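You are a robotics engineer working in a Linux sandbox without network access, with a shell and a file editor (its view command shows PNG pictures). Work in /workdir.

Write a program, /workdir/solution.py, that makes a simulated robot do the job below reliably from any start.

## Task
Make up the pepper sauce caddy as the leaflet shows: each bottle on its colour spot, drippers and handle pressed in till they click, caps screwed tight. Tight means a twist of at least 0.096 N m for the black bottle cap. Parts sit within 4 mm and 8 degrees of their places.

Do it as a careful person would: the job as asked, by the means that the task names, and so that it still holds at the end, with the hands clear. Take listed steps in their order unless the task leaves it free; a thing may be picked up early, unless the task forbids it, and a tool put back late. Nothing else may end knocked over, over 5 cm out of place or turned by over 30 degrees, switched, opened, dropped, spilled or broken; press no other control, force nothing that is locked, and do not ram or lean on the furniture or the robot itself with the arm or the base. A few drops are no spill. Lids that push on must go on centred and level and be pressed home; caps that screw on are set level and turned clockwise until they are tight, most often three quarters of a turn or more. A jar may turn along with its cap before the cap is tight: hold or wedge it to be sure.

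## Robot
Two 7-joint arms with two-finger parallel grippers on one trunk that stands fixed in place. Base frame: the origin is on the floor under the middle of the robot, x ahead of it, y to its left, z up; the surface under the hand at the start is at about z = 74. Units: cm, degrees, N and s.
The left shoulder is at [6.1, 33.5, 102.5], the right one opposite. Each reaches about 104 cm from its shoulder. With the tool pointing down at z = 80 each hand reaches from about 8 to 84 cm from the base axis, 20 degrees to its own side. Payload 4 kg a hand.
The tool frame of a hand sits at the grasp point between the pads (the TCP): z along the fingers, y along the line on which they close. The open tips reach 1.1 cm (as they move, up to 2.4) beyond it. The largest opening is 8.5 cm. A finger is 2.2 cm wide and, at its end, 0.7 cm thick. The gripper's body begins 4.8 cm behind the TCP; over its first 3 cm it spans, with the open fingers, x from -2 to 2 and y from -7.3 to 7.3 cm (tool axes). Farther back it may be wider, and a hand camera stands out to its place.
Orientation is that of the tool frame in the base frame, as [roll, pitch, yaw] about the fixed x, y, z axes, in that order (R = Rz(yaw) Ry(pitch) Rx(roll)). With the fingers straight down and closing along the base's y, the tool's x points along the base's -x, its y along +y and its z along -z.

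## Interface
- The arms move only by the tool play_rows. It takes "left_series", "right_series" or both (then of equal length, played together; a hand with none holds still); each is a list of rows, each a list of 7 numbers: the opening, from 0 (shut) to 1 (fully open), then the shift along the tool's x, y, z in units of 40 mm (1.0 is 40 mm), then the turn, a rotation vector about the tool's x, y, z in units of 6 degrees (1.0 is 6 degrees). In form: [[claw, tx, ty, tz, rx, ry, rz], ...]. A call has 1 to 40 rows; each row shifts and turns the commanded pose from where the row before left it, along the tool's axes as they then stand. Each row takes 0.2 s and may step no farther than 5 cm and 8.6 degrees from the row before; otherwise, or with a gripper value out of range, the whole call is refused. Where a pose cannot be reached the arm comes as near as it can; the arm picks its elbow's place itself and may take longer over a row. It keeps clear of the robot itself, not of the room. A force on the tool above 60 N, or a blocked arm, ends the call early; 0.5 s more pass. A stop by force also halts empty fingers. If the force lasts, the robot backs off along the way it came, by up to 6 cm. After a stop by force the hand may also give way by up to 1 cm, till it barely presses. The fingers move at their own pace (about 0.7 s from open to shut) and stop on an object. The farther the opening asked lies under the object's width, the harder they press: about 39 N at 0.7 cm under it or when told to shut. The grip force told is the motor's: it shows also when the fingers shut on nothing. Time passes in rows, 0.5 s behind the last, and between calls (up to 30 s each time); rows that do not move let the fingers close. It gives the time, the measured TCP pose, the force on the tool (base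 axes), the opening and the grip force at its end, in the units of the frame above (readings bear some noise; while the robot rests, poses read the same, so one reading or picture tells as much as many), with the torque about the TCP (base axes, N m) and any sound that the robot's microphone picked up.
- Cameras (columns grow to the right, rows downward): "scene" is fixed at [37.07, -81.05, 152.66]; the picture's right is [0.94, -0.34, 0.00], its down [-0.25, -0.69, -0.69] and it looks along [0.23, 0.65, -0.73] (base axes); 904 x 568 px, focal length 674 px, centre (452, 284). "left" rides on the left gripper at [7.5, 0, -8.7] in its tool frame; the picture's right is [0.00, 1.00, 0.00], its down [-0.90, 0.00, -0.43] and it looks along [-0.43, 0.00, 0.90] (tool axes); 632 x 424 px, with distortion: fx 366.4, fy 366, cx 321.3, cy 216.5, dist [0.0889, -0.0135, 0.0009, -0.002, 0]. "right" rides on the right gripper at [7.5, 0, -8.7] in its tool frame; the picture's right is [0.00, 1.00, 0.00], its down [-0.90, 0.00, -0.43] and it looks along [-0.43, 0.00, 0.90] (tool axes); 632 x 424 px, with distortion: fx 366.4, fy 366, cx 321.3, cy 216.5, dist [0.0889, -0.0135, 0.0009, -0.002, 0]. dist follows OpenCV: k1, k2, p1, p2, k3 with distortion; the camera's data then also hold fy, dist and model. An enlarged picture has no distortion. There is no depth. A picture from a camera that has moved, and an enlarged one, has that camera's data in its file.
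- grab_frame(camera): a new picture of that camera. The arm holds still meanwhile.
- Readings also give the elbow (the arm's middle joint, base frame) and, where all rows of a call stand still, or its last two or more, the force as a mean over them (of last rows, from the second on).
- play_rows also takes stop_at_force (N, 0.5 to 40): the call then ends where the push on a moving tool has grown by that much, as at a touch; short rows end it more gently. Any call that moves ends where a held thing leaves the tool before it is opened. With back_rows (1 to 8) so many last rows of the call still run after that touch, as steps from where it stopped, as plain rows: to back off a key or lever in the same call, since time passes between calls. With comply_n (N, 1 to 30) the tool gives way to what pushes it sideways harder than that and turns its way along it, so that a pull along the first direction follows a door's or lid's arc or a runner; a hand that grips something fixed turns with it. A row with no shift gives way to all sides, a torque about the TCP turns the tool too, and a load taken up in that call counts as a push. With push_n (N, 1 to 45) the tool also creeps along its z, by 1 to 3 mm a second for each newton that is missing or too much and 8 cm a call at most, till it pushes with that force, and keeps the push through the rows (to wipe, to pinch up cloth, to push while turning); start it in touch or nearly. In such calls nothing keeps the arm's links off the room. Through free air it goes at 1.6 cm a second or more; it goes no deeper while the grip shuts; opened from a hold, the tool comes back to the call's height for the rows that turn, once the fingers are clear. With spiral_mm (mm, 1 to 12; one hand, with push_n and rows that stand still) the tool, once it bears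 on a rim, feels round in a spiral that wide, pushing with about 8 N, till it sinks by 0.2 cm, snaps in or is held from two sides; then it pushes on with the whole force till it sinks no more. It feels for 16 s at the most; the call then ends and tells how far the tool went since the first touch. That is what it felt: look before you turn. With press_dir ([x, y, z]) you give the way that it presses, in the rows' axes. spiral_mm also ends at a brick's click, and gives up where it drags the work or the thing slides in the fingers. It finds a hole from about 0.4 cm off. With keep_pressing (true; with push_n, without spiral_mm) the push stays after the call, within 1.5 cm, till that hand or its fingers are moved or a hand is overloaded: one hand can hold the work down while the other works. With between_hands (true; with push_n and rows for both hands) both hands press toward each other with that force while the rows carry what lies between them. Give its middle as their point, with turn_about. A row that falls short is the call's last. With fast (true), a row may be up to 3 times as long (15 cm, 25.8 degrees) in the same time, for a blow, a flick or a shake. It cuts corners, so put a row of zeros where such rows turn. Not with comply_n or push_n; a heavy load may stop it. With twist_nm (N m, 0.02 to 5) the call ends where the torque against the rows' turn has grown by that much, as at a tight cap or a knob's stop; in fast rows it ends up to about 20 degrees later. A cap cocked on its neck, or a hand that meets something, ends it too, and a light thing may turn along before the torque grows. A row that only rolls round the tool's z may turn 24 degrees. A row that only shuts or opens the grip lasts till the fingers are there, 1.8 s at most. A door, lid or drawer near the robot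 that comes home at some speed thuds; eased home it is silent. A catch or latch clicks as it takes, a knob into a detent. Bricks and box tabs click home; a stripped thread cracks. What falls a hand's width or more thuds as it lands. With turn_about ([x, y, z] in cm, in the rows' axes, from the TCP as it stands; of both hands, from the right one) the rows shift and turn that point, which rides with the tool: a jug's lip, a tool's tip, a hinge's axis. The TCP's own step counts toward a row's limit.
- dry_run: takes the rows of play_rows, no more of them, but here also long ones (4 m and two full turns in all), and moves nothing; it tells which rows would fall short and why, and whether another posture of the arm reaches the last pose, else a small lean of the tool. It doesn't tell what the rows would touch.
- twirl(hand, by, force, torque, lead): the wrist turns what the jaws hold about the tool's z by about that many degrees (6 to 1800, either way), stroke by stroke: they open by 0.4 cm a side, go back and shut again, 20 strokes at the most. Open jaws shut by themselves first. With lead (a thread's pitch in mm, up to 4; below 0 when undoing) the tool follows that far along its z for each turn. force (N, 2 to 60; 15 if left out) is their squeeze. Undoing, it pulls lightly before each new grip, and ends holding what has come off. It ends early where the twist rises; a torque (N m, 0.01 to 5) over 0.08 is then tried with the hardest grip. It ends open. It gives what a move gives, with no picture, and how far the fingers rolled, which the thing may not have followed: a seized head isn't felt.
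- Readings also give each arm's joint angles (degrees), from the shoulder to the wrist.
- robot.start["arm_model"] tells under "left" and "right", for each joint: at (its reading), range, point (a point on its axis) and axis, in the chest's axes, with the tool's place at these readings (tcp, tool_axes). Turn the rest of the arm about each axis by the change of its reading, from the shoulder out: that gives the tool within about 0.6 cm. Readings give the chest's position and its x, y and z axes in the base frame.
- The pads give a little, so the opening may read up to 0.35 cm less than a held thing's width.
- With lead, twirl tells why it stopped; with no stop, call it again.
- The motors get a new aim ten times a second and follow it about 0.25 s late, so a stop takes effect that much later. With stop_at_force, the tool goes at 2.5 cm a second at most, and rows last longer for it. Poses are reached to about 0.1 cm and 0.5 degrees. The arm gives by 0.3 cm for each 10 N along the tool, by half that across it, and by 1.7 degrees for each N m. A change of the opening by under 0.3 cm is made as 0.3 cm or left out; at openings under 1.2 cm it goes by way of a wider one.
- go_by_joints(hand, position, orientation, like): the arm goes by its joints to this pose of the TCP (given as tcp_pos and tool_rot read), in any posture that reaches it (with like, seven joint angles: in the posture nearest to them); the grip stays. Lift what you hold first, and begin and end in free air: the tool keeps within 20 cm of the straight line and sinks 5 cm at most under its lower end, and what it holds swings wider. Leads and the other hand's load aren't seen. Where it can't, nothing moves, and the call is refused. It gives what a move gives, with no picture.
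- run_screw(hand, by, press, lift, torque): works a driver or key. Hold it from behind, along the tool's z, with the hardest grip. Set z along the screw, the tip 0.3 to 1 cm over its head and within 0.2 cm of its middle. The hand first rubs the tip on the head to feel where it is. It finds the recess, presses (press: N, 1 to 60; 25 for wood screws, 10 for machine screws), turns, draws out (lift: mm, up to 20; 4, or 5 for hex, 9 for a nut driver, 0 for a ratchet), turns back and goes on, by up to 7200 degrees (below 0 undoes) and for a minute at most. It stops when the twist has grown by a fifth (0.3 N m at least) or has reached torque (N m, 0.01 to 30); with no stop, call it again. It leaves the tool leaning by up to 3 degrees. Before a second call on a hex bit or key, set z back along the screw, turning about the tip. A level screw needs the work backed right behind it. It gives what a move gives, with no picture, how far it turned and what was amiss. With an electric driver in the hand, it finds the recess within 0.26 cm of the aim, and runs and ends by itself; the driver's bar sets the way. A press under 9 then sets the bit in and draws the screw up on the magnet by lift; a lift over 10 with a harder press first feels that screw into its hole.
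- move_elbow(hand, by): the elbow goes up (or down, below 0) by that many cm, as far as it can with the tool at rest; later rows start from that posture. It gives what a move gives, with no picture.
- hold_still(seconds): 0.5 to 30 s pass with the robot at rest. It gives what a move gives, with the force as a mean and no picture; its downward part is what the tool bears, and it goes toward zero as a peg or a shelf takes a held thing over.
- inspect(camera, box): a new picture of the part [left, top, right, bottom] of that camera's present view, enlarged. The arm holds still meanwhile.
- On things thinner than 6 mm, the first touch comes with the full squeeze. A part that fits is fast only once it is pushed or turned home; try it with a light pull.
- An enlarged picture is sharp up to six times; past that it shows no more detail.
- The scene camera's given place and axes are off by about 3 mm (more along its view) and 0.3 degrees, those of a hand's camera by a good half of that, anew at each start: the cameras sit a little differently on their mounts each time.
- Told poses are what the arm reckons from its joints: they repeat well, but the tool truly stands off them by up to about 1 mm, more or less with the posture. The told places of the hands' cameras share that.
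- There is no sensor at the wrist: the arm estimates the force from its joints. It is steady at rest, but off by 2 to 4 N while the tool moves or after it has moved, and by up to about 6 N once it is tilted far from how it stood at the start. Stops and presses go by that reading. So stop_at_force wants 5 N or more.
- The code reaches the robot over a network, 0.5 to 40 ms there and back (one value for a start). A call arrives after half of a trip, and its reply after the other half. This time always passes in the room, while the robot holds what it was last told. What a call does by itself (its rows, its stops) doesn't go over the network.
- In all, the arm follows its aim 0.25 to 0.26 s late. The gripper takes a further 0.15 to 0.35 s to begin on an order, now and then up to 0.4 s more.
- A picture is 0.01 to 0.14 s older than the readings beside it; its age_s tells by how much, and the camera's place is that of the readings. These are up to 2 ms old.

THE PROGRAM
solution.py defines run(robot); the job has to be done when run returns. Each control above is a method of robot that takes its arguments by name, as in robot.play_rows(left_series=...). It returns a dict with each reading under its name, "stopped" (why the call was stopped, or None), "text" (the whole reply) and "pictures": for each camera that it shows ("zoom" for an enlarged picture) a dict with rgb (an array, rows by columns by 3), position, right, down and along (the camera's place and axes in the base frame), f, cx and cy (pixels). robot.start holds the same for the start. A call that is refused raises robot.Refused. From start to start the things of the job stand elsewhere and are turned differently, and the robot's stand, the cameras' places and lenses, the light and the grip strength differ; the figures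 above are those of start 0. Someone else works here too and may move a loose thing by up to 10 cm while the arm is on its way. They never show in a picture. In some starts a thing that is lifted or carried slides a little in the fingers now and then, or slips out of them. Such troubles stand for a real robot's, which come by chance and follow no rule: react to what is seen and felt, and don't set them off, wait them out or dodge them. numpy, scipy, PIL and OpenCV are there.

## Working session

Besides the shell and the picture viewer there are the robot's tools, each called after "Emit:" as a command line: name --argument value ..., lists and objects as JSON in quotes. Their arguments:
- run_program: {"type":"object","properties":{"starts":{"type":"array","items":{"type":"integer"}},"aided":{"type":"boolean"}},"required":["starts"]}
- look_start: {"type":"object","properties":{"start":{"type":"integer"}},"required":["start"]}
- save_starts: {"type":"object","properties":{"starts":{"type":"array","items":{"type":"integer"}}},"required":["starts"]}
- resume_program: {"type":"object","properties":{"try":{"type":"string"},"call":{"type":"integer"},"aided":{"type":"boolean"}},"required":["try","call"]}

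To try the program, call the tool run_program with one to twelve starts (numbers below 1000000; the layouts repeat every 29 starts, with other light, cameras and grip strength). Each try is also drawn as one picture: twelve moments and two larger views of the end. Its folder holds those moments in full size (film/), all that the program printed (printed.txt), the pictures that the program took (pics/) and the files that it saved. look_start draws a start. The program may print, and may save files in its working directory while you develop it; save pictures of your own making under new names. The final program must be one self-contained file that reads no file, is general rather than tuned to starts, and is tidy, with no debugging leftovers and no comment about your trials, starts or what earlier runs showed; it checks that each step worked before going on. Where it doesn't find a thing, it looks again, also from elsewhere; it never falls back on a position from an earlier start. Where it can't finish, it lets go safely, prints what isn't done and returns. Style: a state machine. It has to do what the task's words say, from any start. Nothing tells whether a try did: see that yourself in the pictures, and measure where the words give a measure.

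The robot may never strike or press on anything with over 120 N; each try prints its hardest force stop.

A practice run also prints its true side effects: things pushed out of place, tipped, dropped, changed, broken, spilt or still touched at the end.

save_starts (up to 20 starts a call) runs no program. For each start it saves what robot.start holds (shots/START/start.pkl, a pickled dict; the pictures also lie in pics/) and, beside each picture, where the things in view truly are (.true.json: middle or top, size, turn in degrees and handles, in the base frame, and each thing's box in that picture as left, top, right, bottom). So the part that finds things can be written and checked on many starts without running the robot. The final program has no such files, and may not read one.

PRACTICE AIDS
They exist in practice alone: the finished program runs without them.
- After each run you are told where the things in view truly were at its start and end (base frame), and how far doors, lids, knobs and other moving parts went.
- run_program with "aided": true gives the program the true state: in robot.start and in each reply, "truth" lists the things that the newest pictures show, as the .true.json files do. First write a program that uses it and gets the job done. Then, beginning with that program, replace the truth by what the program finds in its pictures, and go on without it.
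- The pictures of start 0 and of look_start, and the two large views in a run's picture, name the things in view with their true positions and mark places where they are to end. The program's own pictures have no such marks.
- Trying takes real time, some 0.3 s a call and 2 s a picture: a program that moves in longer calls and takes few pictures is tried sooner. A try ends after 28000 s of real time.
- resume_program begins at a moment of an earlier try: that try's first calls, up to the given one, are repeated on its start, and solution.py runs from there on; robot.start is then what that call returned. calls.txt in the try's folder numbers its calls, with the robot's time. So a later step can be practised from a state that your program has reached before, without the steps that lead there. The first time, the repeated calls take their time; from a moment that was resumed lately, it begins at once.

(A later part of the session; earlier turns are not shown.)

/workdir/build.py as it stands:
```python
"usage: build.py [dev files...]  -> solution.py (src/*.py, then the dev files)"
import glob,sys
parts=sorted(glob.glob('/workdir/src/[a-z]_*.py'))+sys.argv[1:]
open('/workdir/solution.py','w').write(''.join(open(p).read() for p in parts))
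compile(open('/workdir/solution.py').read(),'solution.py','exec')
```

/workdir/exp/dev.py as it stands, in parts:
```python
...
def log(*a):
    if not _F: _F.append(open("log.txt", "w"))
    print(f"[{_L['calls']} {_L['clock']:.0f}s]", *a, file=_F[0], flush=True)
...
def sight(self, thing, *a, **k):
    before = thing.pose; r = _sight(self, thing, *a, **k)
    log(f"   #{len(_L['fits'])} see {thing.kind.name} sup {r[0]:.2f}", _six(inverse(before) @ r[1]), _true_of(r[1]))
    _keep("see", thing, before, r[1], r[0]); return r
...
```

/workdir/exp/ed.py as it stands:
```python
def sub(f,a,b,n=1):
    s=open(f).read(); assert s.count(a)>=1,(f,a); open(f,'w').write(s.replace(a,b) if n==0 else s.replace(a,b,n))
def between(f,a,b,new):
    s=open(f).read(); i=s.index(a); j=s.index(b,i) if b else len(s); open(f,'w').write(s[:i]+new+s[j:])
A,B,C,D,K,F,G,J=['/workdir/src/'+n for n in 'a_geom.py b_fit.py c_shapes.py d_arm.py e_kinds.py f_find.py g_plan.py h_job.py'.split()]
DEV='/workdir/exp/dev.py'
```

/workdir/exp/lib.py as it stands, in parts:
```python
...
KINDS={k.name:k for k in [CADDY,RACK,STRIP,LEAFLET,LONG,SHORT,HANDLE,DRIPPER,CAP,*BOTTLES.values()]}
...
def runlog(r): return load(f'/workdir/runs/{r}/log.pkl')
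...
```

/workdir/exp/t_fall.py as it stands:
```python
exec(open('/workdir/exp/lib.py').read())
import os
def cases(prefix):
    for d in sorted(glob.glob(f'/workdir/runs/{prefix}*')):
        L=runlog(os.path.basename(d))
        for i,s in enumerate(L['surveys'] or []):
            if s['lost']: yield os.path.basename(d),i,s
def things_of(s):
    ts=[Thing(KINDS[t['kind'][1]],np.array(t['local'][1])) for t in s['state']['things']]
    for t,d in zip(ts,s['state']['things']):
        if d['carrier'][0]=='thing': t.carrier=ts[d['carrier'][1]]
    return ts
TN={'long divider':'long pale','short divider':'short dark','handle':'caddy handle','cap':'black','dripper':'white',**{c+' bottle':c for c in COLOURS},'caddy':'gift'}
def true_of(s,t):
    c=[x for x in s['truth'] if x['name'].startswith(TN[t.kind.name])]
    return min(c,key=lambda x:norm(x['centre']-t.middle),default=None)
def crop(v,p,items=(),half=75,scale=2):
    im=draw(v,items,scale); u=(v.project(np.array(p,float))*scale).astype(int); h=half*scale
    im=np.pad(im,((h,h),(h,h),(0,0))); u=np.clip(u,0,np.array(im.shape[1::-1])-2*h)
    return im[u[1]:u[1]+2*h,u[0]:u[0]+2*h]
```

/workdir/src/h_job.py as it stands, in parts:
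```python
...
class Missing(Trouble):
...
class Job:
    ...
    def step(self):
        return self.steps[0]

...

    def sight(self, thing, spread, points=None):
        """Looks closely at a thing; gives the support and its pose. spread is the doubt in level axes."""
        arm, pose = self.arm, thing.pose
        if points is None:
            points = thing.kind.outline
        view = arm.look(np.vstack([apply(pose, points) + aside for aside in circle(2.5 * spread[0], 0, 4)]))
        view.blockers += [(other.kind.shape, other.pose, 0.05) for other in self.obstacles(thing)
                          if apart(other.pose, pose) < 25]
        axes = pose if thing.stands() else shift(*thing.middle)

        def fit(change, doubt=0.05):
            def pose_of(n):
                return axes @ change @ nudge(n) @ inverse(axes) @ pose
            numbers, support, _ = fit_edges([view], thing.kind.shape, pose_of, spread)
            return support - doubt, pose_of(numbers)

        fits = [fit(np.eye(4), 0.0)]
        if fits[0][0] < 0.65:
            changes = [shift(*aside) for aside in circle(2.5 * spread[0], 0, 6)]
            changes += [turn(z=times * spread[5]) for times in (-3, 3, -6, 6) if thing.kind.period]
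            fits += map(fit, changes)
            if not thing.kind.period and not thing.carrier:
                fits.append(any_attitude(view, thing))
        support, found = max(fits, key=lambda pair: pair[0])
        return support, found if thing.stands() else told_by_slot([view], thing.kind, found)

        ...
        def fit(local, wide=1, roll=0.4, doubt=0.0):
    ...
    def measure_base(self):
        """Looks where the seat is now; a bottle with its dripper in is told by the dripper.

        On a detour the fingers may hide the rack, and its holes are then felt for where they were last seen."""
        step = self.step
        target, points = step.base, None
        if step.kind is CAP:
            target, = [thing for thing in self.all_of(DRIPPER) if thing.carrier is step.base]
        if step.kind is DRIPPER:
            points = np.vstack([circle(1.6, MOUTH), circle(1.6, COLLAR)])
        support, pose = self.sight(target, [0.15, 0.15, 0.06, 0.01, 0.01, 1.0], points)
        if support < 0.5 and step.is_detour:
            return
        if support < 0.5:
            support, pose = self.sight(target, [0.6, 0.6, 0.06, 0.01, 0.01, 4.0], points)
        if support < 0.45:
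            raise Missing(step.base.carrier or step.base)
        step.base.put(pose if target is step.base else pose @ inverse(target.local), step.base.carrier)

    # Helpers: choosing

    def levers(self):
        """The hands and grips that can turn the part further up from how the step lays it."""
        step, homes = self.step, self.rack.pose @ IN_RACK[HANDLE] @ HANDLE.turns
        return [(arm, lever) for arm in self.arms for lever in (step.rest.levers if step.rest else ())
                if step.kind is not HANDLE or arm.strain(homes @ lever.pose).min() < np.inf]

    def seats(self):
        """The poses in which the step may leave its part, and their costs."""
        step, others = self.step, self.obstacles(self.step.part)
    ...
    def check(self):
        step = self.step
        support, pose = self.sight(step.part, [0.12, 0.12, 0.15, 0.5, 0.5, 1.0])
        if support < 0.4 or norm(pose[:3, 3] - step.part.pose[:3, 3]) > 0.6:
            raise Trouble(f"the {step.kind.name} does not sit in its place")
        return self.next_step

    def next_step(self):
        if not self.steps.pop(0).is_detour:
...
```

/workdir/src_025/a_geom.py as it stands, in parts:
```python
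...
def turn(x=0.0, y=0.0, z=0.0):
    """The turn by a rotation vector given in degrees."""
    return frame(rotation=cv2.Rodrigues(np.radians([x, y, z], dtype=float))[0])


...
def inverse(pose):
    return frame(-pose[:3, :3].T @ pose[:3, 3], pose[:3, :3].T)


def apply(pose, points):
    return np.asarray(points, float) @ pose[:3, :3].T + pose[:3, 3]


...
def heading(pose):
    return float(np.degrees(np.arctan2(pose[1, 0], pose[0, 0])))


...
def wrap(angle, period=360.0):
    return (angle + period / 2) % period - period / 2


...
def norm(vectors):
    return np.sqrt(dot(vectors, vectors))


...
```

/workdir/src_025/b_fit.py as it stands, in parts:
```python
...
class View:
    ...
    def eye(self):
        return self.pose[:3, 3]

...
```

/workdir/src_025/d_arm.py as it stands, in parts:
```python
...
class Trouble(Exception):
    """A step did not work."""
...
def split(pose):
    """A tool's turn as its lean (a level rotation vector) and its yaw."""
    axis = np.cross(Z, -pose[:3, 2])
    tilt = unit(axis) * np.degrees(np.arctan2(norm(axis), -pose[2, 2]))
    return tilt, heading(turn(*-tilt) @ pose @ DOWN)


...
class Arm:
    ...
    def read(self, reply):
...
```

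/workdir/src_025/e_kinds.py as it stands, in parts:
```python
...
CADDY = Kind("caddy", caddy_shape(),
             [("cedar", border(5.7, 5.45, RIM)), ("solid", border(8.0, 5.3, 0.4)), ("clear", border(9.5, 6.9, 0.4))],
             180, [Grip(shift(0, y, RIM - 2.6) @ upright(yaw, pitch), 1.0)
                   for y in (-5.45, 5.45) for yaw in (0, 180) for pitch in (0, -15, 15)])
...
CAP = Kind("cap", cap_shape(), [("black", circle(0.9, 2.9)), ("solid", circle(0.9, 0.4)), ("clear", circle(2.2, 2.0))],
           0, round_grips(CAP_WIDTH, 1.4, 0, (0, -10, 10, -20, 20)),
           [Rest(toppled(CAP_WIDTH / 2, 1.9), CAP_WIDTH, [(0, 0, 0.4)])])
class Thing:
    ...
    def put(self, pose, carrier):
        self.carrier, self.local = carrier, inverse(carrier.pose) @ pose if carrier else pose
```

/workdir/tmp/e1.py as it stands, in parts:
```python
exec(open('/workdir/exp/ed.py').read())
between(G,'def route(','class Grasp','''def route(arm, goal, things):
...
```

```bash
cd /workdir; awk '/== cap of the green/{p=1} p' runs/026_start175/log.txt | cut -c1-200 | grep -v "play_rows\|twirl"; echo; awk '/== cap of the yellow/{p=1} p' runs/026_start188/log.txt | cut -c1-200 | grep -v "play_rows\|twirl"
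```

```text
[304 525s] plan == cap of the green bottle: right lean 0 at [67.48 -3.1 ]
[307 529s]    #53 see cap sup 0.86 [-0.13 -0.09 -0.02  0.    0.    0.  ] true black bot d[0.14 0.19 0.02] yaw13 tilt0
[311 537s] take w 2.88 g 34.4 F [-1.5 -0.3 -1.6]
[314 540s]    #54 load cap sup 0.77 [-0.02  0.11  0.01  0.45  0.01  0.  ] true black bot d[0.09 0.22 0.06] yaw15 tilt0
[315 540s]    #55 see dripper sup 0.70 [ 0.    0.02 -0.01 -0.   -0.    0.  ] true white dri d[0.09 0.26 0.02] yaw-19 tilt0
[322 548s] enter left [ 0.08  0.05  2.35 -0.05 -0.51  0.11] misses 0
[324 550s]    #56 load cap sup 0.76 [ 0.01 -0.03 -0.01  0.1  -0.05 -0.  ] true black bot d[ 0.15  0.24 -0.01] yaw14 tilt0
[325 550s]    #57 see dripper sup 0.71 [ 0. -0. -0. -0. -0.  0.] true white dri d[0.08 0.26 0.02] yaw-19 tilt0
[328 555s] enter left [ 0.03 -0.01  1.62 -0.05  0.15  0.21] misses 1
[329 558s] lower left [ 0.05 -0.02  1.58 -0.05  0.15  0.21] misses 1
[332 618s] before caddy 179.0 bottle-caddy -3.0 cap-bottle -45.0
[342 632s] tighten caddy 167.0 bottle-caddy -2.0 cap-bottle -53.0 z 86.0 tz [0.09, -0.04, 0.07, 0.07, 0.28, 0.34, 0.31, 0.36, 0.37, -0.09]
[345 634s]    #58 see cap sup 0.73 [-0.    0.27  0.03 -0.04 -0.1   0.  ] true black bot d[ 0.12  0.02 -0.01] yaw-7 tilt0
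[345 634s] plan == cap of the yellow bottle: right lean 10 at [ 77.27 -18.41]
[348 641s]    #59 see cap sup 0.77 [-0.05 -0.11 -0.05 -0.    0.    0.  ] true black bot d[0.08 0.22 0.05] yaw11 tilt0
[352 648s] take w 2.88 g 35.0 F [ 0.3 -0.2 -0.6]
[355 653s]    #60 load cap sup 0.81 [-0.06  0.09  0.04 -0.16  0.08 -0.  ] true black bot d[-0.02  0.28 -0.02] yaw12 tilt0
[356 653s]    #61 see dripper sup 0.44 [-0.74 -0.19  0.02  0.   -0.    0.  ] true white dri d[1.49 1.95 0.03] yaw43 tilt0
[357 653s]    #62 see dripper sup 0.83 [ 1.52 -0.6  -0.01  0.    0.    0.01] true white dri d[0.02 0.19 0.06] yaw43 tilt0
[364 662s] enter left [ 0.01 -0.05  1.53 -0.01 -0.1  -0.02] misses 0
[365 665s] lower left [-0.03 -0.06  0.64 -0.01 -0.1  -0.02] misses 0
[368 727s] before caddy 167.0 bottle-caddy -4.0 cap-bottle -28.0
[375 736s] tighten caddy 161.0 bottle-caddy -1.0 cap-bottle -35.0 z 86.0 tz [-0.09, -0.02, 0.11, 0.3, 0.45, 0.42, -0.09]
[378 739s]    #63 see cap sup 0.83 [-0.05  0.   -0.01  0.05 -0.06 -0.  ] true black bot d[0.17 0.01 0.07] yaw5 tilt0
[378 739s] plan == cap of the red bottle: right lean 10 at [ 78.37 -27.74]
[381 744s]    #64 see cap sup 0.70 [-0.09 -0.02 -0.05  0.   -0.    0.  ] true black bot d[0.11 0.17 0.05] yaw-26 tilt0
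[386 753s] take w 2.95 g 34.9 F [ 0.9 -1.5 -2.3]
[389 758s]    #65 load cap sup 0.77 [-0.04  0.19  0.06 -0.01 -0.07  0.  ] true black bot d[0.13 0.13 0.02] yaw-25 tilt0
[390 758s]    #66 see dripper sup 0.20 [-0.05  0.28  0.01 -0.   -0.    0.  ] true white dri d[ 1.27 -0.5   0.03] yaw11 tilt0
[391 758s]    #67 see dripper sup 0.50 [-0.55  1.46  0.    0.   -0.   -0.  ] true white dri d[2.29 0.28 0.03] yaw11 tilt0
[394 763s] enter left [ 0.02  0.03  2.41  0.14 -0.12  0.12] misses 0
[396 764s]    #68 load cap sup 0.78 [-0.03 -0.01  0.02 -0.04  0.01  0.  ] true black bot d[0.14 0.09 0.02] yaw-26 tilt0
[397 764s]    #69 see dripper sup 0.46 [-0.04  0.39 -0.   -0.   -0.   -0.  ] true white dri d[2.66 0.42 0.03] yaw11 tilt0
[398 764s]    #70 see dripper sup 0.45 [-0.33  0.17  0.   -0.    0.   -0.  ] true white dri d[2.37 0.64 0.03] yaw11 tilt0
[398 764s] TROUBLE the caddy is not where it was 
[411 784s] search found caddy at [46.48 -5.84 76.6 ] up [0. 0. 1.] true gift cadd d[0.02 0.14 0.  ] tilt0
[414 789s]    #71 load cap sup 0.78 [ 0.04 -0.04 -0.02  0.02  0.03 -0.  ] true black bot d[0.12 0.13 0.05] yaw-25 tilt0
[415 789s]    #72 see dripper sup 0.42 [-0.42  0.65  0.01 -0.   -0.   -0.  ] true white dri d[ 2.16  1.11 -0.03] yaw29 tilt0
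[416 789s]    #73 see dripper sup 0.43 [-0.21  1.06 -0.    0.   -0.    0.  ] true white dri d[ 2.56  0.87 -0.01] yaw29 tilt0
[416 789s] TROUBLE the caddy is not where it was 
[429 810s] search found caddy at [46.48 -5.82 76.6 ] up [0. 0. 1.] true gift cadd d[0.02 0.12 0.  ] tilt0
[432 815s]    #74 load cap sup 0.78 [-0.01  0.02  0.01  0.02 -0.06 -0.  ] true black bot d[0.19 0.12 0.07] yaw-25 tilt0
[433 815s]    #75 see dripper sup 0.40 [-0.45  0.67  0.01 -0.   -0.   -0.  ] true white dri d[ 2.18  1.11 -0.03] yaw29 tilt0
[434 815s]    #76 see dripper sup 0.70 [ 0.73 -1.28 -0.02  0.   -0.    0.01] true white dri d[0.15 0.08 0.01] yaw29 tilt0
[441 824s] enter left [-0.01  0.01  1.51  0.11  0.03 -0.08] misses 1
[442 828s] lower left [-0.01  0.04  0.58  0.06 -0.06 -0.08] misses 1
[445 899s] before caddy 161.0 bottle-caddy -3.0 cap-bottle -108.0
[453 910s] tighten caddy 159.0 bottle-caddy -2.0 cap-bottle -115.0 z 86.0 tz [-0.07, -0.07, 0.11, 0.15, 0.17, 0.44, 0.34, -0.04]
[456 913s]    #77 see cap sup 0.84 [ 0.   -0.11 -0.11  0.11 -0.07  0.  ] true black bot d[0.18 0.18 0.12] yaw-29 tilt0
[456 913s] plan == handle: left lean 20 at [72.21 13.65]
[461 923s]    #78 see handle sup 0.77 [ 0.03 -0.14 -0.09 -0.19  0.    0.15] true caddy han d[0.03 0.08 0.09] yaw-0 tilt0
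[465 930s] take w 1.75 g 36.3 F [ 0.   0.9 -1.1]
[472 937s]    #79 load handle sup 0.71 [-0.03  0.16 -0.16 -0.43 -0.15 -0.12] true caddy han d[ 0.08  0.06 -0.13] yaw-0 tilt1
[473 937s]    #80 see caddy sup 0.67 [-0.15  0.21 -0.01 -0.   -0.   -2.68] true gift cadd d[0.09 0.07 0.01] yaw0 tilt0
[475 942s]    #81 load handle sup 0.74 [ 0.09  0.01  0.03 -0.02  0.25  0.11] true caddy han d[ 0.02 -0.02 -0.1 ] yaw-0 tilt0
[476 942s]    #82 see caddy sup 0.67 [-0.02  0.04  0.   -0.    0.   -0.16] true gift cadd d[0.09 0.03 0.  ] yaw1 tilt0
[480 947s]    #83 load handle sup 0.73 [-0.05 -0.02 -0.06  0.13 -0.18 -0.04] true caddy han d[ 0.06 -0.   -0.08] yaw-0 tilt0
[480 947s] enter left [ 0.07 -0.01  1.89 -0.07 -0.09  0.01] misses 0
[481 950s] lower left [ 0.    0.    0.21 -0.17 -0.09  0.01] misses 0
[504 981s]    #84 see handle sup 0.71 [-0.09  0.05 -0.01 -0.19  0.09  0.1 ] true short dar d[0.03 0.01 0.02] yaw0 tilt0
[506 987s] finish 
[506 987s] END real 1898 left 0

[327 594s] plan == cap of the yellow bottle: right lean 0 at [39.76 -8.78]
[330 598s]    #54 see cap sup 0.72 [ 0.19 -0.05 -0.02  0.    0.    0.  ] true black bot d[-0.25  0.03  0.02] yaw-31 tilt0
[334 605s] take w 2.85 g 39.7 F [0.8 1.9 0. ]
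[337 608s]    #55 load cap sup 0.75 [-0.08  0.18  0.04 -0.01 -0.16 -0.  ] true black bot d[-0.17  0.02 -0.01] yaw-30 tilt0
[338 608s]    #56 see dripper sup 0.38 [-0.2   0.08  0.04  0.   -0.   -0.  ] true white dri d[-0.76 -0.9  -0.04] yaw-29 tilt0
[339 608s]    #57 see dripper sup 0.77 [-1.19 -0.27 -0.   -0.   -0.    0.  ] true white dri d[-0.23 -0.01  0.  ] yaw-29 tilt0
[341 613s] enter left [ 0.05 -0.02  1.57 -0.11  0.25  0.17] misses 0
[342 617s] lower left [ 0.03  0.    0.56 -0.04  0.18  0.17] misses 0
[345 677s] before caddy -1.0 bottle-caddy -5.0 cap-bottle -11.0
[352 687s] tighten caddy -7.0 bottle-caddy -2.0 cap-bottle -19.0 z 86.0 tz [0.14, 0.34, 0.28, 0.33, 0.53, 0.62, 0.21]
[355 689s]    #58 see cap sup 0.72 [-0.18 -0.13 -0.03  0.14 -0.1  -0.  ] true black bot d[-0.17  0.15  0.03] yaw-38 tilt0
[355 689s] plan == cap of the red bottle: right lean 0 at [ 65.18 -35.77]
[358 694s]    #59 see cap sup 0.87 [ 0.03 -0.06  0.    0.    0.   -0.  ] true black bot d[-0.21  0.13 -0.  ] yaw0 tilt0
[362 701s] take w 2.85 g 40.0 F [-0.1  1.8  0.6]
[365 706s]    #60 load cap sup 0.81 [-0.09  0.07 -0.19 -0.12  0.13 -0.  ] true black bot d[-0.19  0.13  0.06] yaw-0 tilt0
[366 706s]    #61 see dripper sup 0.36 [-0.32 -0.21  0.01  0.   -0.   -0.  ] true white dri d[-1.11  0.85 -0.07] yaw36 tilt0
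[367 706s]    #62 see dripper sup 0.81 [-0.8   0.82 -0.01  0.    0.    0.01] true white dri d[-0.25  0.11 -0.04] yaw36 tilt0
[374 715s] enter left [-0.07  0.01  1.55 -0.09  0.2  -0.11] misses 0
[375 719s] lower left [-0.02 -0.03  0.49 -0.09  0.2  -0.11] misses 0
[378 789s] before caddy -7.0 bottle-caddy -6.0 cap-bottle 146.0
[385 798s] tighten caddy -14.0 bottle-caddy -1.0 cap-bottle 136.0 z 86.0 tz [0.12, 0.21, 0.27, 0.23, 0.56, 0.48, 0.04]
[388 801s]    #63 see cap sup 0.86 [ 0.16  0.04 -0.08  0.04  0.12 -0.  ] true black bot d[-0.25  0.08  0.03] yaw-8 tilt0
[388 801s] plan == handle: left lean 20 at [64.79 28.3 ]
[393 814s]    #64 see handle sup 0.78 [ 0.04  0.03 -0.1  -0.27 -0.    0.16] true caddy han d[0.08 0.24 0.1 ] yaw-0 tilt0
[397 821s] take w 1.76 g 41.1 F [ 1.7  0.7 -1.4]
[404 827s]    #65 load handle sup 0.66 [-0.15  0.08 -0.2   0.4   0.01  0.19] true caddy han d[-0.1   0.11 -0.09] yaw0 tilt1
[405 827s]    #66 see caddy sup 0.12 [-0.27 -0.29 -0.01  0.    0.   -0.38] true gift cadd d[ 0.3  -0.1   0.01] yaw-23 tilt0
[406 827s]    #67 see caddy sup 0.56 [  0.1   -0.69  -0.05  -0.     0.   -22.82] true gift cadd d[-0.13  0.23  0.04] yaw-0 tilt0
[408 834s]    #68 load handle sup 0.70 [ 0.04  0.03  0.05 -0.05  0.04 -0.06] true caddy han d[-0.01  0.23 -0.  ] yaw0 tilt0
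[409 834s]    #69 see caddy sup 0.75 [-0.06 -0.02  0.   -0.   -0.    0.06] true gift cadd d[-0.07  0.23  0.04] yaw-0 tilt0
[417 841s]    #70 load handle sup 0.63 [ 0.01  0.04 -0.04 -0.16  0.12  0.05] true caddy han d[-0.02  0.21  0.  ] yaw0 tilt0
[417 841s] enter left [ 0.05  0.03  1.84 -0.1  -0.    0.31] misses 0
[418 844s] lower left [0.01 0.07 0.18 0.1  0.1  0.31] misses 0
[440 874s]    #71 see handle sup 0.71 [ 0.08 -0.03  0.01 -0.2  -0.    0.29] true short dar d[0.06 0.18 0.03] yaw-1 tilt0
[442 879s] finish 
[442 879s] END real 1673 left 0
```

```bash
cd /workdir; cat > tmp/v.py <<'E'
exec(open('/workdir/exp/t_fall.py').read())
import collections
R=collections.defaultdict(list)
for d in sorted(glob.glob('/workdir/runs/02[56]*/log.pkl')):
  r=d.split('/')[-2]; L=runlog(r)
  for i,f in enumerate(L['fits']):
    if f['tag']!='see' or f['state']!='aim': continue
    k=KINDS[f['kind']]; m=apply(f['after'],k.middle)
    c=[t for t in f['truth'] if t['name'].startswith(TN.get(k.name,'zz'))]
    if not c: continue
    t=min(c,key=lambda t:norm(t['centre']-m)); e=norm((t['centre']-m)[:2])
    if k is CADDY: e=max(e,abs(wrap(t['yaw']-heading(f['after']),180))/6)
    R[k.name.split()[-1]].append((round(f['support'],2),round(float(e),1),r[9:],i))
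for k,v in R.items():
    print(k,len(v)); print(' good low',sorted(x[0] for x in v if x[1]<.5)[:25]); print(' bad high',sorted([x for x in v if x[1]>=.5],reverse=True)[:14])
E
python3 tmp/v.py; grep -h "before caddy\|tighten caddy" runs/02[56]*/log.txt | awk '{ if ($3=="before") b=$5; else {d=$5-b; if(d>180)d-=360; if(d<-180)d+=360; printf "%d ", d} }' | tr ' ' '\n' | sort -n | uniq -c | tr '\n' ';'
```

```text
caddy 261
 good low [0.56, 0.59, 0.6, 0.64, 0.65, 0.65, 0.65, 0.65, 0.65, 0.67, 0.67, 0.68, 0.69, 0.69, 0.69, 0.69, 0.7, 0.71, 0.71, 0.71, 0.72, 0.72, 0.72, 0.73, 0.73]
 bad high [(0.57, 0.8, '177', 75), (0.52, 1.0, '174', 72), (0.49, 0.8, '177', 77), (0.46, 1.0, '174', 74), (0.45, 1.1, '145', 74), (0.43, 1.0, '145', 76), (0.22, 3.2, '145', 73), (0.2, 2.3, '159', 62), (0.2, 0.6, '155', 75), (0.19, 2.6, '174', 71), (0.18, 3.3, '148', 70), (0.18, 3.0, '177', 74), (0.18, 0.8, '156', 68), (0.17, 3.3, '180', 68)]
bottle 95
 good low [0.56, 0.62, 0.63, 0.64, 0.64, 0.64, 0.64, 0.64, 0.65, 0.65, 0.66, 0.66, 0.66, 0.66, 0.66, 0.67, 0.67, 0.67, 0.68, 0.69, 0.69, 0.69, 0.69, 0.7, 0.7]
 bad high []
dripper 141
 good low [0.19, 0.22, 0.25, 0.26, 0.28, 0.57, 0.63, 0.63, 0.64, 0.64, 0.64, 0.65, 0.65, 0.65, 0.65, 0.66, 0.66, 0.67, 0.67, 0.68, 0.68, 0.68, 0.68, 0.68, 0.69]
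 bad high [(0.5, 2.3, '175', 67), (0.46, 2.7, '175', 69), (0.45, 2.5, '175', 70), (0.44, 2.5, '175', 61), (0.44, 1.8, '153', 67), (0.43, 2.7, '175', 73), (0.42, 2.4, '175', 72), (0.4, 2.4, '175', 75), (0.38, 1.2, '188', 56), (0.36, 2.3, '145', 56), (0.36, 1.4, '188', 61), (0.35, 2.8, '146', 63), (0.35, 1.0, '179', 59), (0.33, 2.2, '152', 73)]
      1 -12;      2 -11;      2 -10;      4 -9;      6 -8;      8 -7;     10 -6;      4 -5;      2 -4;     10 -3;      5 -2;     14 -1;     24 0;
```

```bash
cd /workdir; awk '/== handle/{p=1} p' runs/026_start177/log.txt | cut -c1-200 | grep -v "play_rows\|twirl"; cat > tmp/e.py <<'E'
exec(open('/workdir/exp/ed.py').read())
sub(J,'''    def sight(self, thing, spread, points=None):
        """Looks closely at a thing; gives the support and its pose. spread is the doubt in level axes."""''',
'''    def sight(self, thing, spread, points=None, likely=()):
        """Looks closely at a thing; gives the support and its pose.

        spread is the doubt in level axes, and likely are changes of the pose that are worth a try."""''')
sub(J,'''        fits = [fit(np.eye(4), 0.0)]
        if fits[0][0] < 0.65:
''','''        fits = [fit(change, 0.0) for change in (np.eye(4), *likely)]
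        if max(support for support, _ in fits) < 0.65:
''')
between(J,'''        support, pose = self.sight(target, [0.15, 0.15, 0.06, 0.01, 0.01, 1.0], points)''','''    # Helpers: choosing''','''        support, pose = self.sight(target, [0.15, 0.15, 0.06, 0.01, 0.01, 1.0], points)
        if support < 0.5 and step.is_detour:
            return
        if support < 0.55:
            farther = self.sight(target, [0.6, 0.6, 0.06, 0.01, 0.01, 4.0], points)
            support, pose = farther if farther[0] > 0.53 else (support, pose)
        if support < 0.47:
            raise Missing(step.base.carrier or step.base)
        step.base.put(pose if target is step.base else pose @ inverse(target.local), step.base.carrier)

    def measure_turn(self):
        """Looks how far the caddy has turned about a cap while that was tightened."""
        bottle, caddy = self.step.base, self.step.base.carrier
        turns = [bottle.local @ turn(z=-angle) @ inverse(bottle.local) for angle in range(3, 22, 3)]
        support, pose = self.sight(caddy, [0.12, 0.12, 0.06, 0.01, 0.01, 1.2], likely=turns)
        if support > 0.45:
            caddy.put(pose, None)

''')
sub(J,'''            raise Trouble(f"the {step.kind.name} does not sit in its place")
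''','''            raise Trouble(f"the {step.kind.name} does not sit in its place")
        if step.kind is CAP and step.base:
            self.measure_turn()
''')
E
python3 tmp/e.py; python3 build.py exp/dev.py; timeout 500 python3 exp/fake.py 0 2>&1 | tail -5
```

```text
[453 904s] plan == handle: left lean 23 at [64.22 25.65]
[458 917s]    #72 see handle sup 0.76 [ 0.21  0.17 -0.    0.54  0.    0.02] true caddy han d[-0.18 -0.07  0.  ] yaw-0 tilt0
[462 924s] take w 1.76 g 27.8 F [-1.  -0.4 -1.6]
[469 929s]    #73 load handle sup 0.69 [ 0.09  0.23  0.23 -1.53 -0.41  1.51] true caddy han d[-0.07  0.09  0.02] yaw-0 tilt1
[470 929s]    #74 see caddy sup 0.18 [-0.11 -0.1   0.    0.   -0.   -5.81] true gift cadd d[-0.19  0.61 -0.02] yaw-18 tilt0
[471 929s]    #75 see caddy sup 0.57 [ -0.63  -0.25  -0.03  -0.    -0.   -23.73] true gift cadd d[0.33 0.76 0.02] yaw-0 tilt0
[473 936s]    #76 load handle sup 0.74 [ 0.02 -0.   -0.04 -0.07  0.05  0.09] true caddy han d[-0.1  -0.05 -0.05] yaw-1 tilt0
[474 936s]    #77 see caddy sup 0.49 [ 0.03 -0.    0.01  0.    0.   -0.12] true gift cadd d[0.3  0.78 0.01] yaw-0 tilt0
[475 936s]    #78 see caddy sup 0.68 [ 0.03  1.    0.02 -0.   -0.   -0.02] true gift cadd d[-0.1  -0.14 -0.  ] yaw-0 tilt0
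[483 943s]    #79 load handle sup 0.77 [ 0.01 -0.02 -0.05 -0.04  0.07  0.06] true caddy han d[-0.05 -0.11 -0.02] yaw0 tilt0
[483 943s] enter left [-0.07  0.05  1.82  0.17  0.18 -0.42] misses 0
[484 947s] lower left [-0.02  0.07  0.16  0.28 -0.01 -0.4 ] misses 0
[508 978s]    #80 see handle sup 0.78 [ 0.07  0.01 -0.08  0.37  0.1  -0.44] true caddy han d[-0.07 -0.12  0.08] yaw0 tilt0
[510 984s] finish 
[510 984s] END real 1967 left 0
    ~~~~~~~~~~~~~~~~~^^
  File "/workdir/src/h_job.py", line 249, in measure_turn
    support, pose = self.sight(caddy, [0.12, 0.12, 0.06, 0.01, 0.01, 1.2], likely=turns)
                    ~~~~~~~~~~^^^^^^^^^^^^^^^^^^^^^^^^^^^^^^^^^^^^^^^^^^^^^^^^^^^^^^^^^^
TypeError: <lambda>() got an unexpected keyword argument 'likely'
```

```bash
cd /workdir; grep -n "lambda" exp/fake.py | head; sed -i 's/Job.sight *= *lambda self, *thing, *spread, *points=None/Job.sight=lambda self,thing,spread,points=None,likely=()/' exp/fake.py; grep -n "sight" exp/fake.py
```

```text
17:Arm.can_follow=lambda a,p:True; Arm.follow=follow; Arm.unwind=lambda a,p:None; Arm.calibrate=lambda a:None; Arm.twist=0; Arm.look=lambda a,p=None:None; Arm.call=lambda *a,**k:None
20:Job.sight=lambda j,t,s,p=None:(1,t.pose); Job.sight_load=lambda j,w=0:(1,j.arm.held.local)
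20:Job.sight=lambda j,t,s,p=None:(1,t.pose); Job.sight_load=lambda j,w=0:(1,j.arm.held.local)
```

```bash
cd /workdir; sed -i 's/Job.sight=lambda j,t,s,p=None:/Job.sight=lambda j,t,s,p=None,likely=():/' exp/fake.py; timeout 500 python3 exp/fake.py 0 2>&1 | tail -5; python3 build.py exp/dev.py
```

```text
0 cad:l0/0.0/0.0->[ 42. -10.] lon:l0/0.6/0.4 sho:l0/0.1/2.2 bro:l12/0.3/0.0 gre:l0/0.0/0.0 yel:l0/0.0/0.0 red:l0/0.0/0.0 dri:r0/0.0/0.0 dri:r0/0.0/0.1 dri:r10/0.2/0.0 dri:r10/0.3/0.0 cap:r0/0.0/0.0 cap:r0/0.2/0.0 cap:r0/0.0/0.0 cap:r0/0.3/0.0 han:l20/1.3/0.0 rows 487s cpu 7
```

Emit:
run_program --starts '[175,203,205,206,210,211,213,216]' --aided true

```text
start 175: the program ran to its end; ended at 961 s after 486 calls; force stops 0; side effects: none; picture: runs/027_start175/film.png
truly, at the start (base frame, cm): gift caddy middle [53.3, -12.7, 76.6], turned 180.0 degrees; long pale divider middle [63.3, 13.5, 76.6], turned -89.0 degrees; short dark divider middle [67.8, 13.6, 76.6], turned -89.0 degrees; red sauce bottle middle [54.7, 35.0, 79.6], turned -77.0 degrees; yellow sauce bottle middle [80.3, 8.3, 79.6], turned -142.0 degrees; green sauce bottle middle [78.3, 0.8, 79.6], turned -85.0 degrees; brown sauce bottle middle [53.6, 5.6, 79.6], turned -116.0 degrees; white dripper middle [60.2, -52.0, 75.0], turned 72.0 degrees; black bottle cap middle [77.3, -18.3, 75.6], turned 11.0 degrees; white dripper middle [72.2, -17.0, 75.0], turned 42.0 degrees; black bottle cap middle [54.7, -27.3, 75.6], turned 143.0 degrees; white dripper middle [84.7, -42.4, 75.0], turned -61.0 degrees; black bottle cap middle [67.5, -3.0, 75.6], turned 103.0 degrees; white dripper middle [72.0, -51.5, 75.0], turned -124.0 degrees; black bottle cap middle [78.4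, -27.6, 75.6], turned 154.0 degrees; caddy handle middle [72.3, 13.7, 82.3], turned -89.0 degrees
truly, at the end (base frame, cm): gift caddy middle [45.8, -5.9, 76.6], turned 164.0 degrees; short dark divider middle [45.7, -5.9, 77.0], turned -106.0 degrees; yellow sauce bottle middle [43.9, -2.6, 80.4], turned 163.0 degrees; green sauce bottle middle [47.7, -9.3, 80.4], turned 163.0 degrees; brown sauce bottle middle [42.5, -7.7, 80.4], turned -107.0 degrees; black bottle cap middle [42.5, -7.7, 86.0], turned 156.0 degrees; black bottle cap middle [47.7, -9.3, 86.0], turned 87.0 degrees; caddy handle middle [78.5, 13.8, 74.7], turned -89.0 degrees
Trouble: the short divider is not where it was
Trouble: the left arm fell short by 0.8 cm and 1 degrees
Trouble: the handle is not plain to see in the fingers
Trouble: the handle is not plain to see in the fingers
Trouble: the handle is not plain to see in the fingers
Trouble: the handle is not plain to see in the fingers
Trouble: the handle is not plain to see in the fingers
Trouble: the handle is not plain to see in the fingers
Trouble: the handle is not plain to see in the fingers
Trouble: the handle is not plain to see in the fingers
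Trouble: the handle is not plain to see in the fingers
Trouble: the handle is not plain to see in the fingers
Trouble: the handle is not plain to see in the fingers
Trouble: the handle is not plain to see in the fingers
Trouble: the handle is not plain to see in the fingers
Trouble: the handle is not plain to see in the fingers
Not done: handle

start 203: the program ran to its end; ended at 237 s after 152 calls; force stops 0; side effects: none; picture: runs/027_start203/film.png
truly, at the start (base frame, cm): gift caddy middle [51.1, -21.5, 76.6], turned -168.0 degrees; long pale divider middle [73.3, 18.0, 76.6], turned -86.0 degrees; short dark divider middle [77.8, 18.3, 76.6], turned -86.0 degrees; red sauce bottle middle [52.6, 28.5, 79.6], turned -19.0 degrees; yellow sauce bottle middle [60.7, 28.6, 79.6], turned 17.0 degrees; green sauce bottle middle [58.2, 16.9, 79.6], turned -74.0 degrees; brown sauce bottle middle [63.6, -2.3, 79.6], turned 6.0 degrees; white dripper middle [79.2, -44.6, 75.0], turned 40.0 degrees; black bottle cap middle [74.2, -26.7, 75.6], turned 90.0 degrees; white dripper middle [65.8, -20.3, 75.0], turned -119.0 degrees; black bottle cap middle [58.2, -40.7, 75.6], turned 31.0 degrees; white dripper middle [76.8, -21.2, 75.0], turned -129.0 degrees; black bottle cap middle [58.9, -47.2, 75.6], turned -39.0 degrees; white dripper middle [59.1, -35.4, 75.0], turned -75.0 degrees; black bottle cap middle [71.0, -12.3, 75.6], turned 70.0 degrees; caddy handle middle [82.3, 18.6, 82.3], turned -86.0 degrees
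truly, at the end (base frame, cm): gift caddy middle [41.9, -9.9, 76.6], turned -180.0 degrees; long pale divider middle [41.9, -9.9, 77.0], turned 180.0 degrees; short dark divider middle [42.0, -9.9, 77.0], turned -90.0 degrees; red sauce bottle middle [52.6, 28.5, 79.6], turned -19.0 degrees; yellow sauce bottle middle [61.0, 28.7, 79.6], turned 18.0 degrees; green sauce bottle middle [44.6, -12.6, 80.4], turned -89.0 degrees; brown sauce bottle middle [39.1, -12.5, 80.4], turned 1.0 degrees; white dripper middle [79.2, -44.6, 75.0], turned 40.0 degrees; black bottle cap middle [74.2, -26.7, 75.6], turned 90.0 degrees; white dripper middle [65.8, -20.3, 75.0], turned -119.0 degrees; black bottle cap middle [58.2, -40.7, 75.6], turned 31.0 degrees; white dripper middle [76.8, -21.2, 75.0], turned -129.0 degrees; black bottle cap middle [58.9, -47.2, 75.6], turned -39.0 degrees; white dripper middle [59.1, -35.4, 75.0], turned -75.0 degrees; black bottle cap middle [71.0, -12.3, 75.6], turned 70.0 degrees; caddy handle middle [82.3, 18.6, 82.3], turned -86.0 degrees
Trouble: the yellow bottle slipped out of the fingers
.2, 0.15, 4, 4, 3])
               ~~~~~~~~~^^^^^^^^^^^^^^^^^^^^^^^^^^^^^^^^^^^^^^^^^^^^^^^^^^^^^^^^^^^^^^^^^
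  File "solution.py", line 2289, in rate
    r = r0(*a); rates.append(r); return r
  File "solution.py", line 1220, in rate
    edges, look = self.match(kind, found, np.zeros((1, 3)))[:, 0]
                  ~~~~~~~~~~^^^^^^^^^^^^^^^^^^^^^^^^^^^^^^^
  File "solution.py", line 1181, in match
    shown = shown[np.linspace(0, len(shown) - 1, count).astype(int)]
            ~~~~~^^^^^^^^^^^^^^^^^^^^^^^^^^^^^^^^^^^^^^^^^^^^^^^^^^^
IndexError: index 0 is out of bounds for axis 0 with size 0

start 205: the program ran to its end; ended at 948 s after 513 calls; force stops 0; side effects: none; picture: runs/027_start205/film.png
truly, at the start (base frame, cm): gift caddy middle [64.3, -8.7, 76.6], turned 179.0 degrees; long pale divider middle [63.3, 26.6, 76.6], turned -96.0 degrees; short dark divider middle [67.8, 26.2, 76.6], turned -96.0 degrees; red sauce bottle middle [69.5, 9.0, 79.6], turned -96.0 degrees; yellow sauce bottle middle [44.7, 8.3, 79.6], turned 136.0 degrees; green sauce bottle middle [54.7, 7.7, 79.6], turned 13.0 degrees; brown sauce bottle middle [55.7, 44.5, 79.6], turned -106.0 degrees; white dripper middle [69.9, 2.7, 75.0], turned 97.0 degrees; black bottle cap middle [58.3, -41.5, 75.6], turned -154.0 degrees; white dripper middle [38.4, -39.2, 75.0], turned 157.0 degrees; black bottle cap middle [52.6, 0.9, 75.6], turned -80.0 degrees; white dripper middle [77.0, -44.6, 75.0], turned 66.0 degrees; black bottle cap middle [54.0, -27.9, 75.6], turned -65.0 degrees; white dripper middle [51.9, -18.8, 75.0], turned -136.0 degrees; black bottle cap middle [46.5, -20.6, 75.6], turned 157.0 degrees; caddy handle middle [72.3, 25.7, 82.3], turned -96.0 degrees
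truly, at the end (base frame, cm): gift caddy middle [44.2, -6.3, 76.6], turned 137.0 degrees; long pale divider middle [44.2, -6.4, 77.0], turned -43.0 degrees; short dark divider middle [44.2, -6.3, 77.0], turned -133.0 degrees; red sauce bottle middle [47.9, -6.3, 80.4], turned -134.0 degrees; yellow sauce bottle middle [44.1, -2.5, 80.4], turned 135.0 degrees; green sauce bottle middle [44.3, -10.1, 80.4], turned -44.0 degrees; brown sauce bottle middle [40.5, -6.5, 80.4], turned -134.0 degrees; black bottle cap middle [47.9, -6.3, 86.0], turned -63.0 degrees; black bottle cap middle [40.5, -6.5, 86.0], turned -93.0 degrees; black bottle cap middle [44.3, -10.1, 86.0], turned -50.0 degrees; black bottle cap middle [44.1, -2.5, 86.0], turned -140.0 degrees; caddy handle middle [44.2, -6.3, 82.8], turned 137.0 degrees
Trouble: the long divider does not go in

start 206: the program ran to its end; ended at 1057 s after 540 calls; force stops 0; side effects: none; picture: runs/027_start206/film.png
truly, at the start (base frame, cm): gift caddy middle [64.2, -2.0, 76.6], turned -115.0 degrees; long pale divider middle [56.7, 20.6, 76.6], turned -57.0 degrees; short dark divider middle [60.5, 23.0, 76.6], turned -57.0 degrees; red sauce bottle middle [39.9, 5.1, 79.6], turned 14.0 degrees; yellow sauce bottle middle [59.4, 44.5, 79.6], turned 40.0 degrees; green sauce bottle middle [52.2, -17.6, 79.6], turned 74.0 degrees; brown sauce bottle middle [31.2, 26.4, 79.6], turned -105.0 degrees; white dripper middle [59.9, -18.6, 75.0], turned 122.0 degrees; black bottle cap middle [46.2, -43.1, 75.6], turned 126.0 degrees; white dripper middle [51.5, -8.4, 75.0], turned -159.0 degrees; black bottle cap middle [72.2, -25.3, 75.6], turned -165.0 degrees; white dripper middle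 [73.5, -37.5, 75.0], turned 4.0 degrees; black bottle cap middle [74.3, -32.7, 75.6], turned -177.0 degrees; white dripper middle [74.6, -43.2, 75.0], turned -6.0 degrees; black bottle cap middle [58.5, -50.7, 75.6], turned 93.0 degrees; caddy handle middle [64.2, 25.5, 82.3], turned -57.0 degrees
truly, at the end (base frame, cm): gift caddy middle [54.1, 2.2, 76.6], turned 176.0 degrees; long pale divider middle [54.1, 2.1, 77.0], turned -4.0 degrees; short dark divider middle [54.1, 2.2, 77.0], turned -94.0 degrees; red sauce bottle middle [56.9, 4.6, 80.4], turned -6.0 degrees; yellow sauce bottle middle [51.6, 5.0, 80.4], turned -5.0 degrees; green sauce bottle middle [56.6, -0.6, 80.4], turned 86.0 degrees; brown sauce bottle middle [51.3, -0.3, 80.4], turned -95.0 degrees; black bottle cap middle [56.9, 4.6, 86.0], turned 165.0 degrees; black bottle cap middle [51.3, -0.3, 86.0], turned -126.0 degrees; black bottle cap middle [56.6, -0.6, 86.0], turned -120.0 degrees; black bottle cap middle [51.6, 5.0, 86.0], turned 147.0 degrees; caddy handle middle [54.1, 2.2, 82.8], turned -4.0 degrees
Trouble: the dripper slipped out of the fingers
Trouble: the fingers closed to 2.2 cm on the cap

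start 210: the program ran to its end; ended at 934 s after 487 calls; force stops 0; side effects: none; picture: runs/027_start210/film.png
truly, at the start (base frame, cm): gift caddy middle [48.1, 5.1, 76.6], turned -55.0 degrees; long pale divider middle [53.9, 29.6, 76.6], turned -99.0 degrees; short dark divider middle [58.3, 28.9, 76.6], turned -99.0 degrees; red sauce bottle middle [76.4, 11.2, 79.6], turned -98.0 degrees; yellow sauce bottle middle [81.3, 23.3, 79.6], turned 150.0 degrees; green sauce bottle middle [43.3, 21.4, 79.6], turned 6.0 degrees; brown sauce bottle middle [69.5, -8.5, 79.6], turned -72.0 degrees; white dripper middle [39.4, -33.5, 75.0], turned -119.0 degrees; black bottle cap middle [41.8, -9.7, 75.6], turned -105.0 degrees; white dripper middle [67.5, -23.9, 75.0], turned -117.0 degrees; black bottle cap middle [73.0, -15.8, 75.6], turned 79.0 degrees; white dripper middle [38.1, -26.4, 75.0], turned -46.0 degrees; black bottle cap middle [62.5, 0.6, 75.6], turned 27.0 degrees; white dripper middle [44.1, -37.5, 75.0], turned 167.0 degrees; black bottle cap middle [70.4, -1.8, 75.6], turned -161.0 degrees; caddy handle middle [62.8, 28.3, 82.3], turned -99.0 degrees
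truly, at the end (base frame, cm): gift caddy middle [48.7, 5.3, 76.6], turned -77.0 degrees; long pale divider middle [48.8, 5.3, 77.0], turned 103.0 degrees; short dark divider middle [48.7, 5.3, 77.0], turned -167.0 degrees; red sauce bottle middle [45.5, 7.2, 80.4], turned -78.0 degrees; yellow sauce bottle middle [46.8, 2.0, 80.4], turned 102.0 degrees; green sauce bottle middle [50.6, 8.4, 80.4], turned -77.0 degrees; brown sauce bottle middle [51.9, 3.4, 80.4], turned -78.0 degrees; black bottle cap middle [50.6, 8.4, 86.0], turned -105.0 degrees; black bottle cap middle [46.8, 2.0, 86.0], turned 91.0 degrees; black bottle cap middle [51.9, 3.4, 86.0], turned 44.0 degrees; black bottle cap middle [45.5, 7.2, 86.0], turned 178.0 degrees; caddy handle middle [48.7, 5.3, 82.8], turned -77.0 degrees

start 211: the program ran to its end; ended at 920 s after 480 calls; force stops 0; side effects: none; picture: runs/027_start211/film.png
truly, at the start (base frame, cm): gift caddy middle [65.7, -4.6, 76.6], turned -42.0 degrees; long pale divider middle [67.1, 22.1, 76.6], turned -86.0 degrees; short dark divider middle [71.6, 22.4, 76.6], turned -86.0 degrees; red sauce bottle middle [55.7, 37.2, 79.6], turned 97.0 degrees; yellow sauce bottle middle [41.7, 24.5, 79.6], turned 87.0 degrees; green sauce bottle middle [49.5, 6.8, 79.6], turned 161.0 degrees; brown sauce bottle middle [44.1, -2.8, 79.6], turned -78.0 degrees; white dripper middle [43.7, -43.1, 75.0], turned 115.0 degrees; black bottle cap middle [41.3, -22.0, 75.6], turned -106.0 degrees; white dripper middle [66.9, -18.7, 75.0], turned 165.0 degrees; black bottle cap middle [49.5, -9.8, 75.6], turned 176.0 degrees; white dripper middle [65.9, -32.8, 75.0], turned -136.0 degrees; black bottle cap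 middle [70.1, -37.6, 75.6], turned 94.0 degrees; white dripper middle [73.4, -20.1, 75.0], turned 67.0 degrees; black bottle cap middle [57.3, -18.8, 75.6], turned 87.0 degrees; caddy handle middle [76.1, 22.8, 82.3], turned -86.0 degrees
truly, at the end (base frame, cm): gift caddy middle [36.6, 12.5, 76.6], turned -47.0 degrees; long pale divider middle [36.6, 12.6, 77.0], turned -47.0 degrees; short dark divider middle [36.6, 12.5, 77.0], turned -137.0 degrees; red sauce bottle middle [32.9, 12.6, 80.4], turned 42.0 degrees; yellow sauce bottle middle [36.5, 8.8, 80.4], turned 42.0 degrees; green sauce bottle middle [36.7, 16.2, 80.4], turned 132.0 degrees; brown sauce bottle middle [40.3, 12.4, 80.4], turned -48.0 degrees; black bottle cap middle [32.9, 12.6, 86.0], turned -95.0 degrees; black bottle cap middle [40.3, 12.4, 86.0], turned -170.0 degrees; black bottle cap middle [36.5, 8.8, 86.0], turned 130.0 degrees; black bottle cap middle [36.7, 16.2, 86.0], turned 115.0 degrees; caddy handle middle [36.6, 12.5, 82.8], turned -47.0 degrees

start 213: the program ran to its end; ended at 919 s after 461 calls; force stops 0; side effects: none; picture: runs/027_start213/film.png
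truly, at the start (base frame, cm): gift caddy middle [44.9, 9.4, 76.6], turned -57.0 degrees; long pale divider middle [73.8, 21.2, 76.6], turned -92.0 degrees; short dark divider middle [78.3, 21.0, 76.6], turned -92.0 degrees; red sauce bottle middle [75.9, 36.4, 79.6], turned 165.0 degrees; yellow sauce bottle middle [53.1, 44.0, 79.6], turned 138.0 degrees; green sauce bottle middle [38.9, 41.4, 79.6], turned -163.0 degrees; brown sauce bottle middle [61.2, 29.8, 79.6], turned -1.0 degrees; white dripper middle [51.8, -28.7, 75.0], turned -180.0 degrees; black bottle cap middle [51.4, -20.4, 75.6], turned 37.0 degrees; white dripper middle [72.1, -26.9, 75.0], turned -2.0 degrees; black bottle cap middle [46.0, -6.9, 75.6], turned -77.0 degrees; white dripper middle [67.3, 13.9, 75.0], turned 137.0 degrees; black bottle cap middle [41.2, -13.0, 75.6], turned 64.0 degrees; white dripper middle [59.1, -3.8, 75.0], turned -120.0 degrees; black bottle cap middle [69.9, -19.4, 75.6], turned 79.0 degrees; caddy handle middle [82.8, 20.9, 82.3], turned -92.0 degrees
truly, at the end (base frame, cm): gift caddy middle [44.9, 9.0, 76.6], turned -72.0 degrees; long pale divider middle [45.0, 9.0, 77.0], turned 108.0 degrees; short dark divider middle [44.9, 9.0, 77.0], turned -162.0 degrees; red sauce bottle middle [41.6, 10.7, 80.4], turned 106.0 degrees; yellow sauce bottle middle [43.3, 5.7, 80.4], turned 108.0 degrees; green sauce bottle middle [46.6, 12.4, 80.4], turned 107.0 degrees; brown sauce bottle middle [48.3, 7.3, 80.4], turned -72.0 degrees; black bottle cap middle [46.6, 12.4, 86.0], turned 23.0 degrees; black bottle cap middle [48.3, 7.3, 86.0], turned -73.0 degrees; white dripper middle [46.6, 12.4, 86.2], turned 110.0 degrees; black bottle cap middle [41.6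, 10.7, 86.0], turned 78.0 degrees; black bottle cap middle [43.3, 5.7, 86.0], turned 99.0 degrees; caddy handle middle [44.9, 9.0, 82.8], turned 108.0 degrees
Trouble: the fingers closed to 2.1 cm on the cap

start 216: the program ran to its end; ended at 893 s after 443 calls; force stops 0; side effects: none; picture: runs/027_start216/film.png
truly, at the start (base frame, cm): gift caddy middle [51.3, 6.6, 76.6], turned 123.0 degrees; long pale divider middle [59.9, 36.3, 76.6], turned -114.0 degrees; short dark divider middle [64.0, 34.5, 76.6], turned -114.0 degrees; red sauce bottle middle [75.7, 11.5, 79.6], turned 141.0 degrees; yellow sauce bottle middle [73.5, 49.9, 79.6], turned -13.0 degrees; green sauce bottle middle [78.9, 3.0, 79.6], turned 133.0 degrees; brown sauce bottle middle [44.4, 44.1, 79.6], turned -15.0 degrees; white dripper middle [82.7, -16.5, 75.0], turned 78.0 degrees; black bottle cap middle [72.5, -11.1, 75.6], turned -64.0 degrees; white dripper middle [50.2, -7.2, 75.0], turned -39.0 degrees; black bottle cap middle [60.1, -35.3, 75.6], turned -100.0 degrees; white dripper middle [58.0, -16.3, 75.0], turned 5.0 degrees; black bottle cap middle [68.1, 4.0, 75.6], turned -66.0 degrees; white dripper middle [72.9, -24.4, 75.0], turned 27.0 degrees; black bottle cap middle [36.6, -21.8, 75.6], turned -165.0 degrees; caddy handle middle [68.2, 32.7, 82.3], turned -114.0 degrees
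truly, at the end (base frame, cm): gift caddy middle [51.3, 6.7, 76.6], turned 120.0 degrees; long pale divider middle [51.2, 6.6, 77.0], turned 120.0 degrees; short dark divider middle [51.2, 6.7, 77.0], turned -150.0 degrees; red sauce bottle middle [55.0, 5.8, 80.4], turned 119.0 degrees; yellow sauce bottle middle [52.2, 10.3, 80.4], turned -62.0 degrees; green sauce bottle middle [50.4, 3.0, 80.4], turned -151.0 degrees; brown sauce bottle middle [47.6, 7.6, 80.4], turned -61.0 degrees; black bottle cap middle [55.0, 5.8, 86.0], turned -51.0 degrees; black bottle cap middle [47.6, 7.6, 86.0], turned -54.0 degrees; black bottle cap middle [50.4, 3.0, 86.0], turned -83.0 degrees; black bottle cap middle [52.2, 10.3, 86.0], turned -135.0 degrees; caddy handle middle [51.3, 6.7, 82.8], turned 120.0 degrees
```

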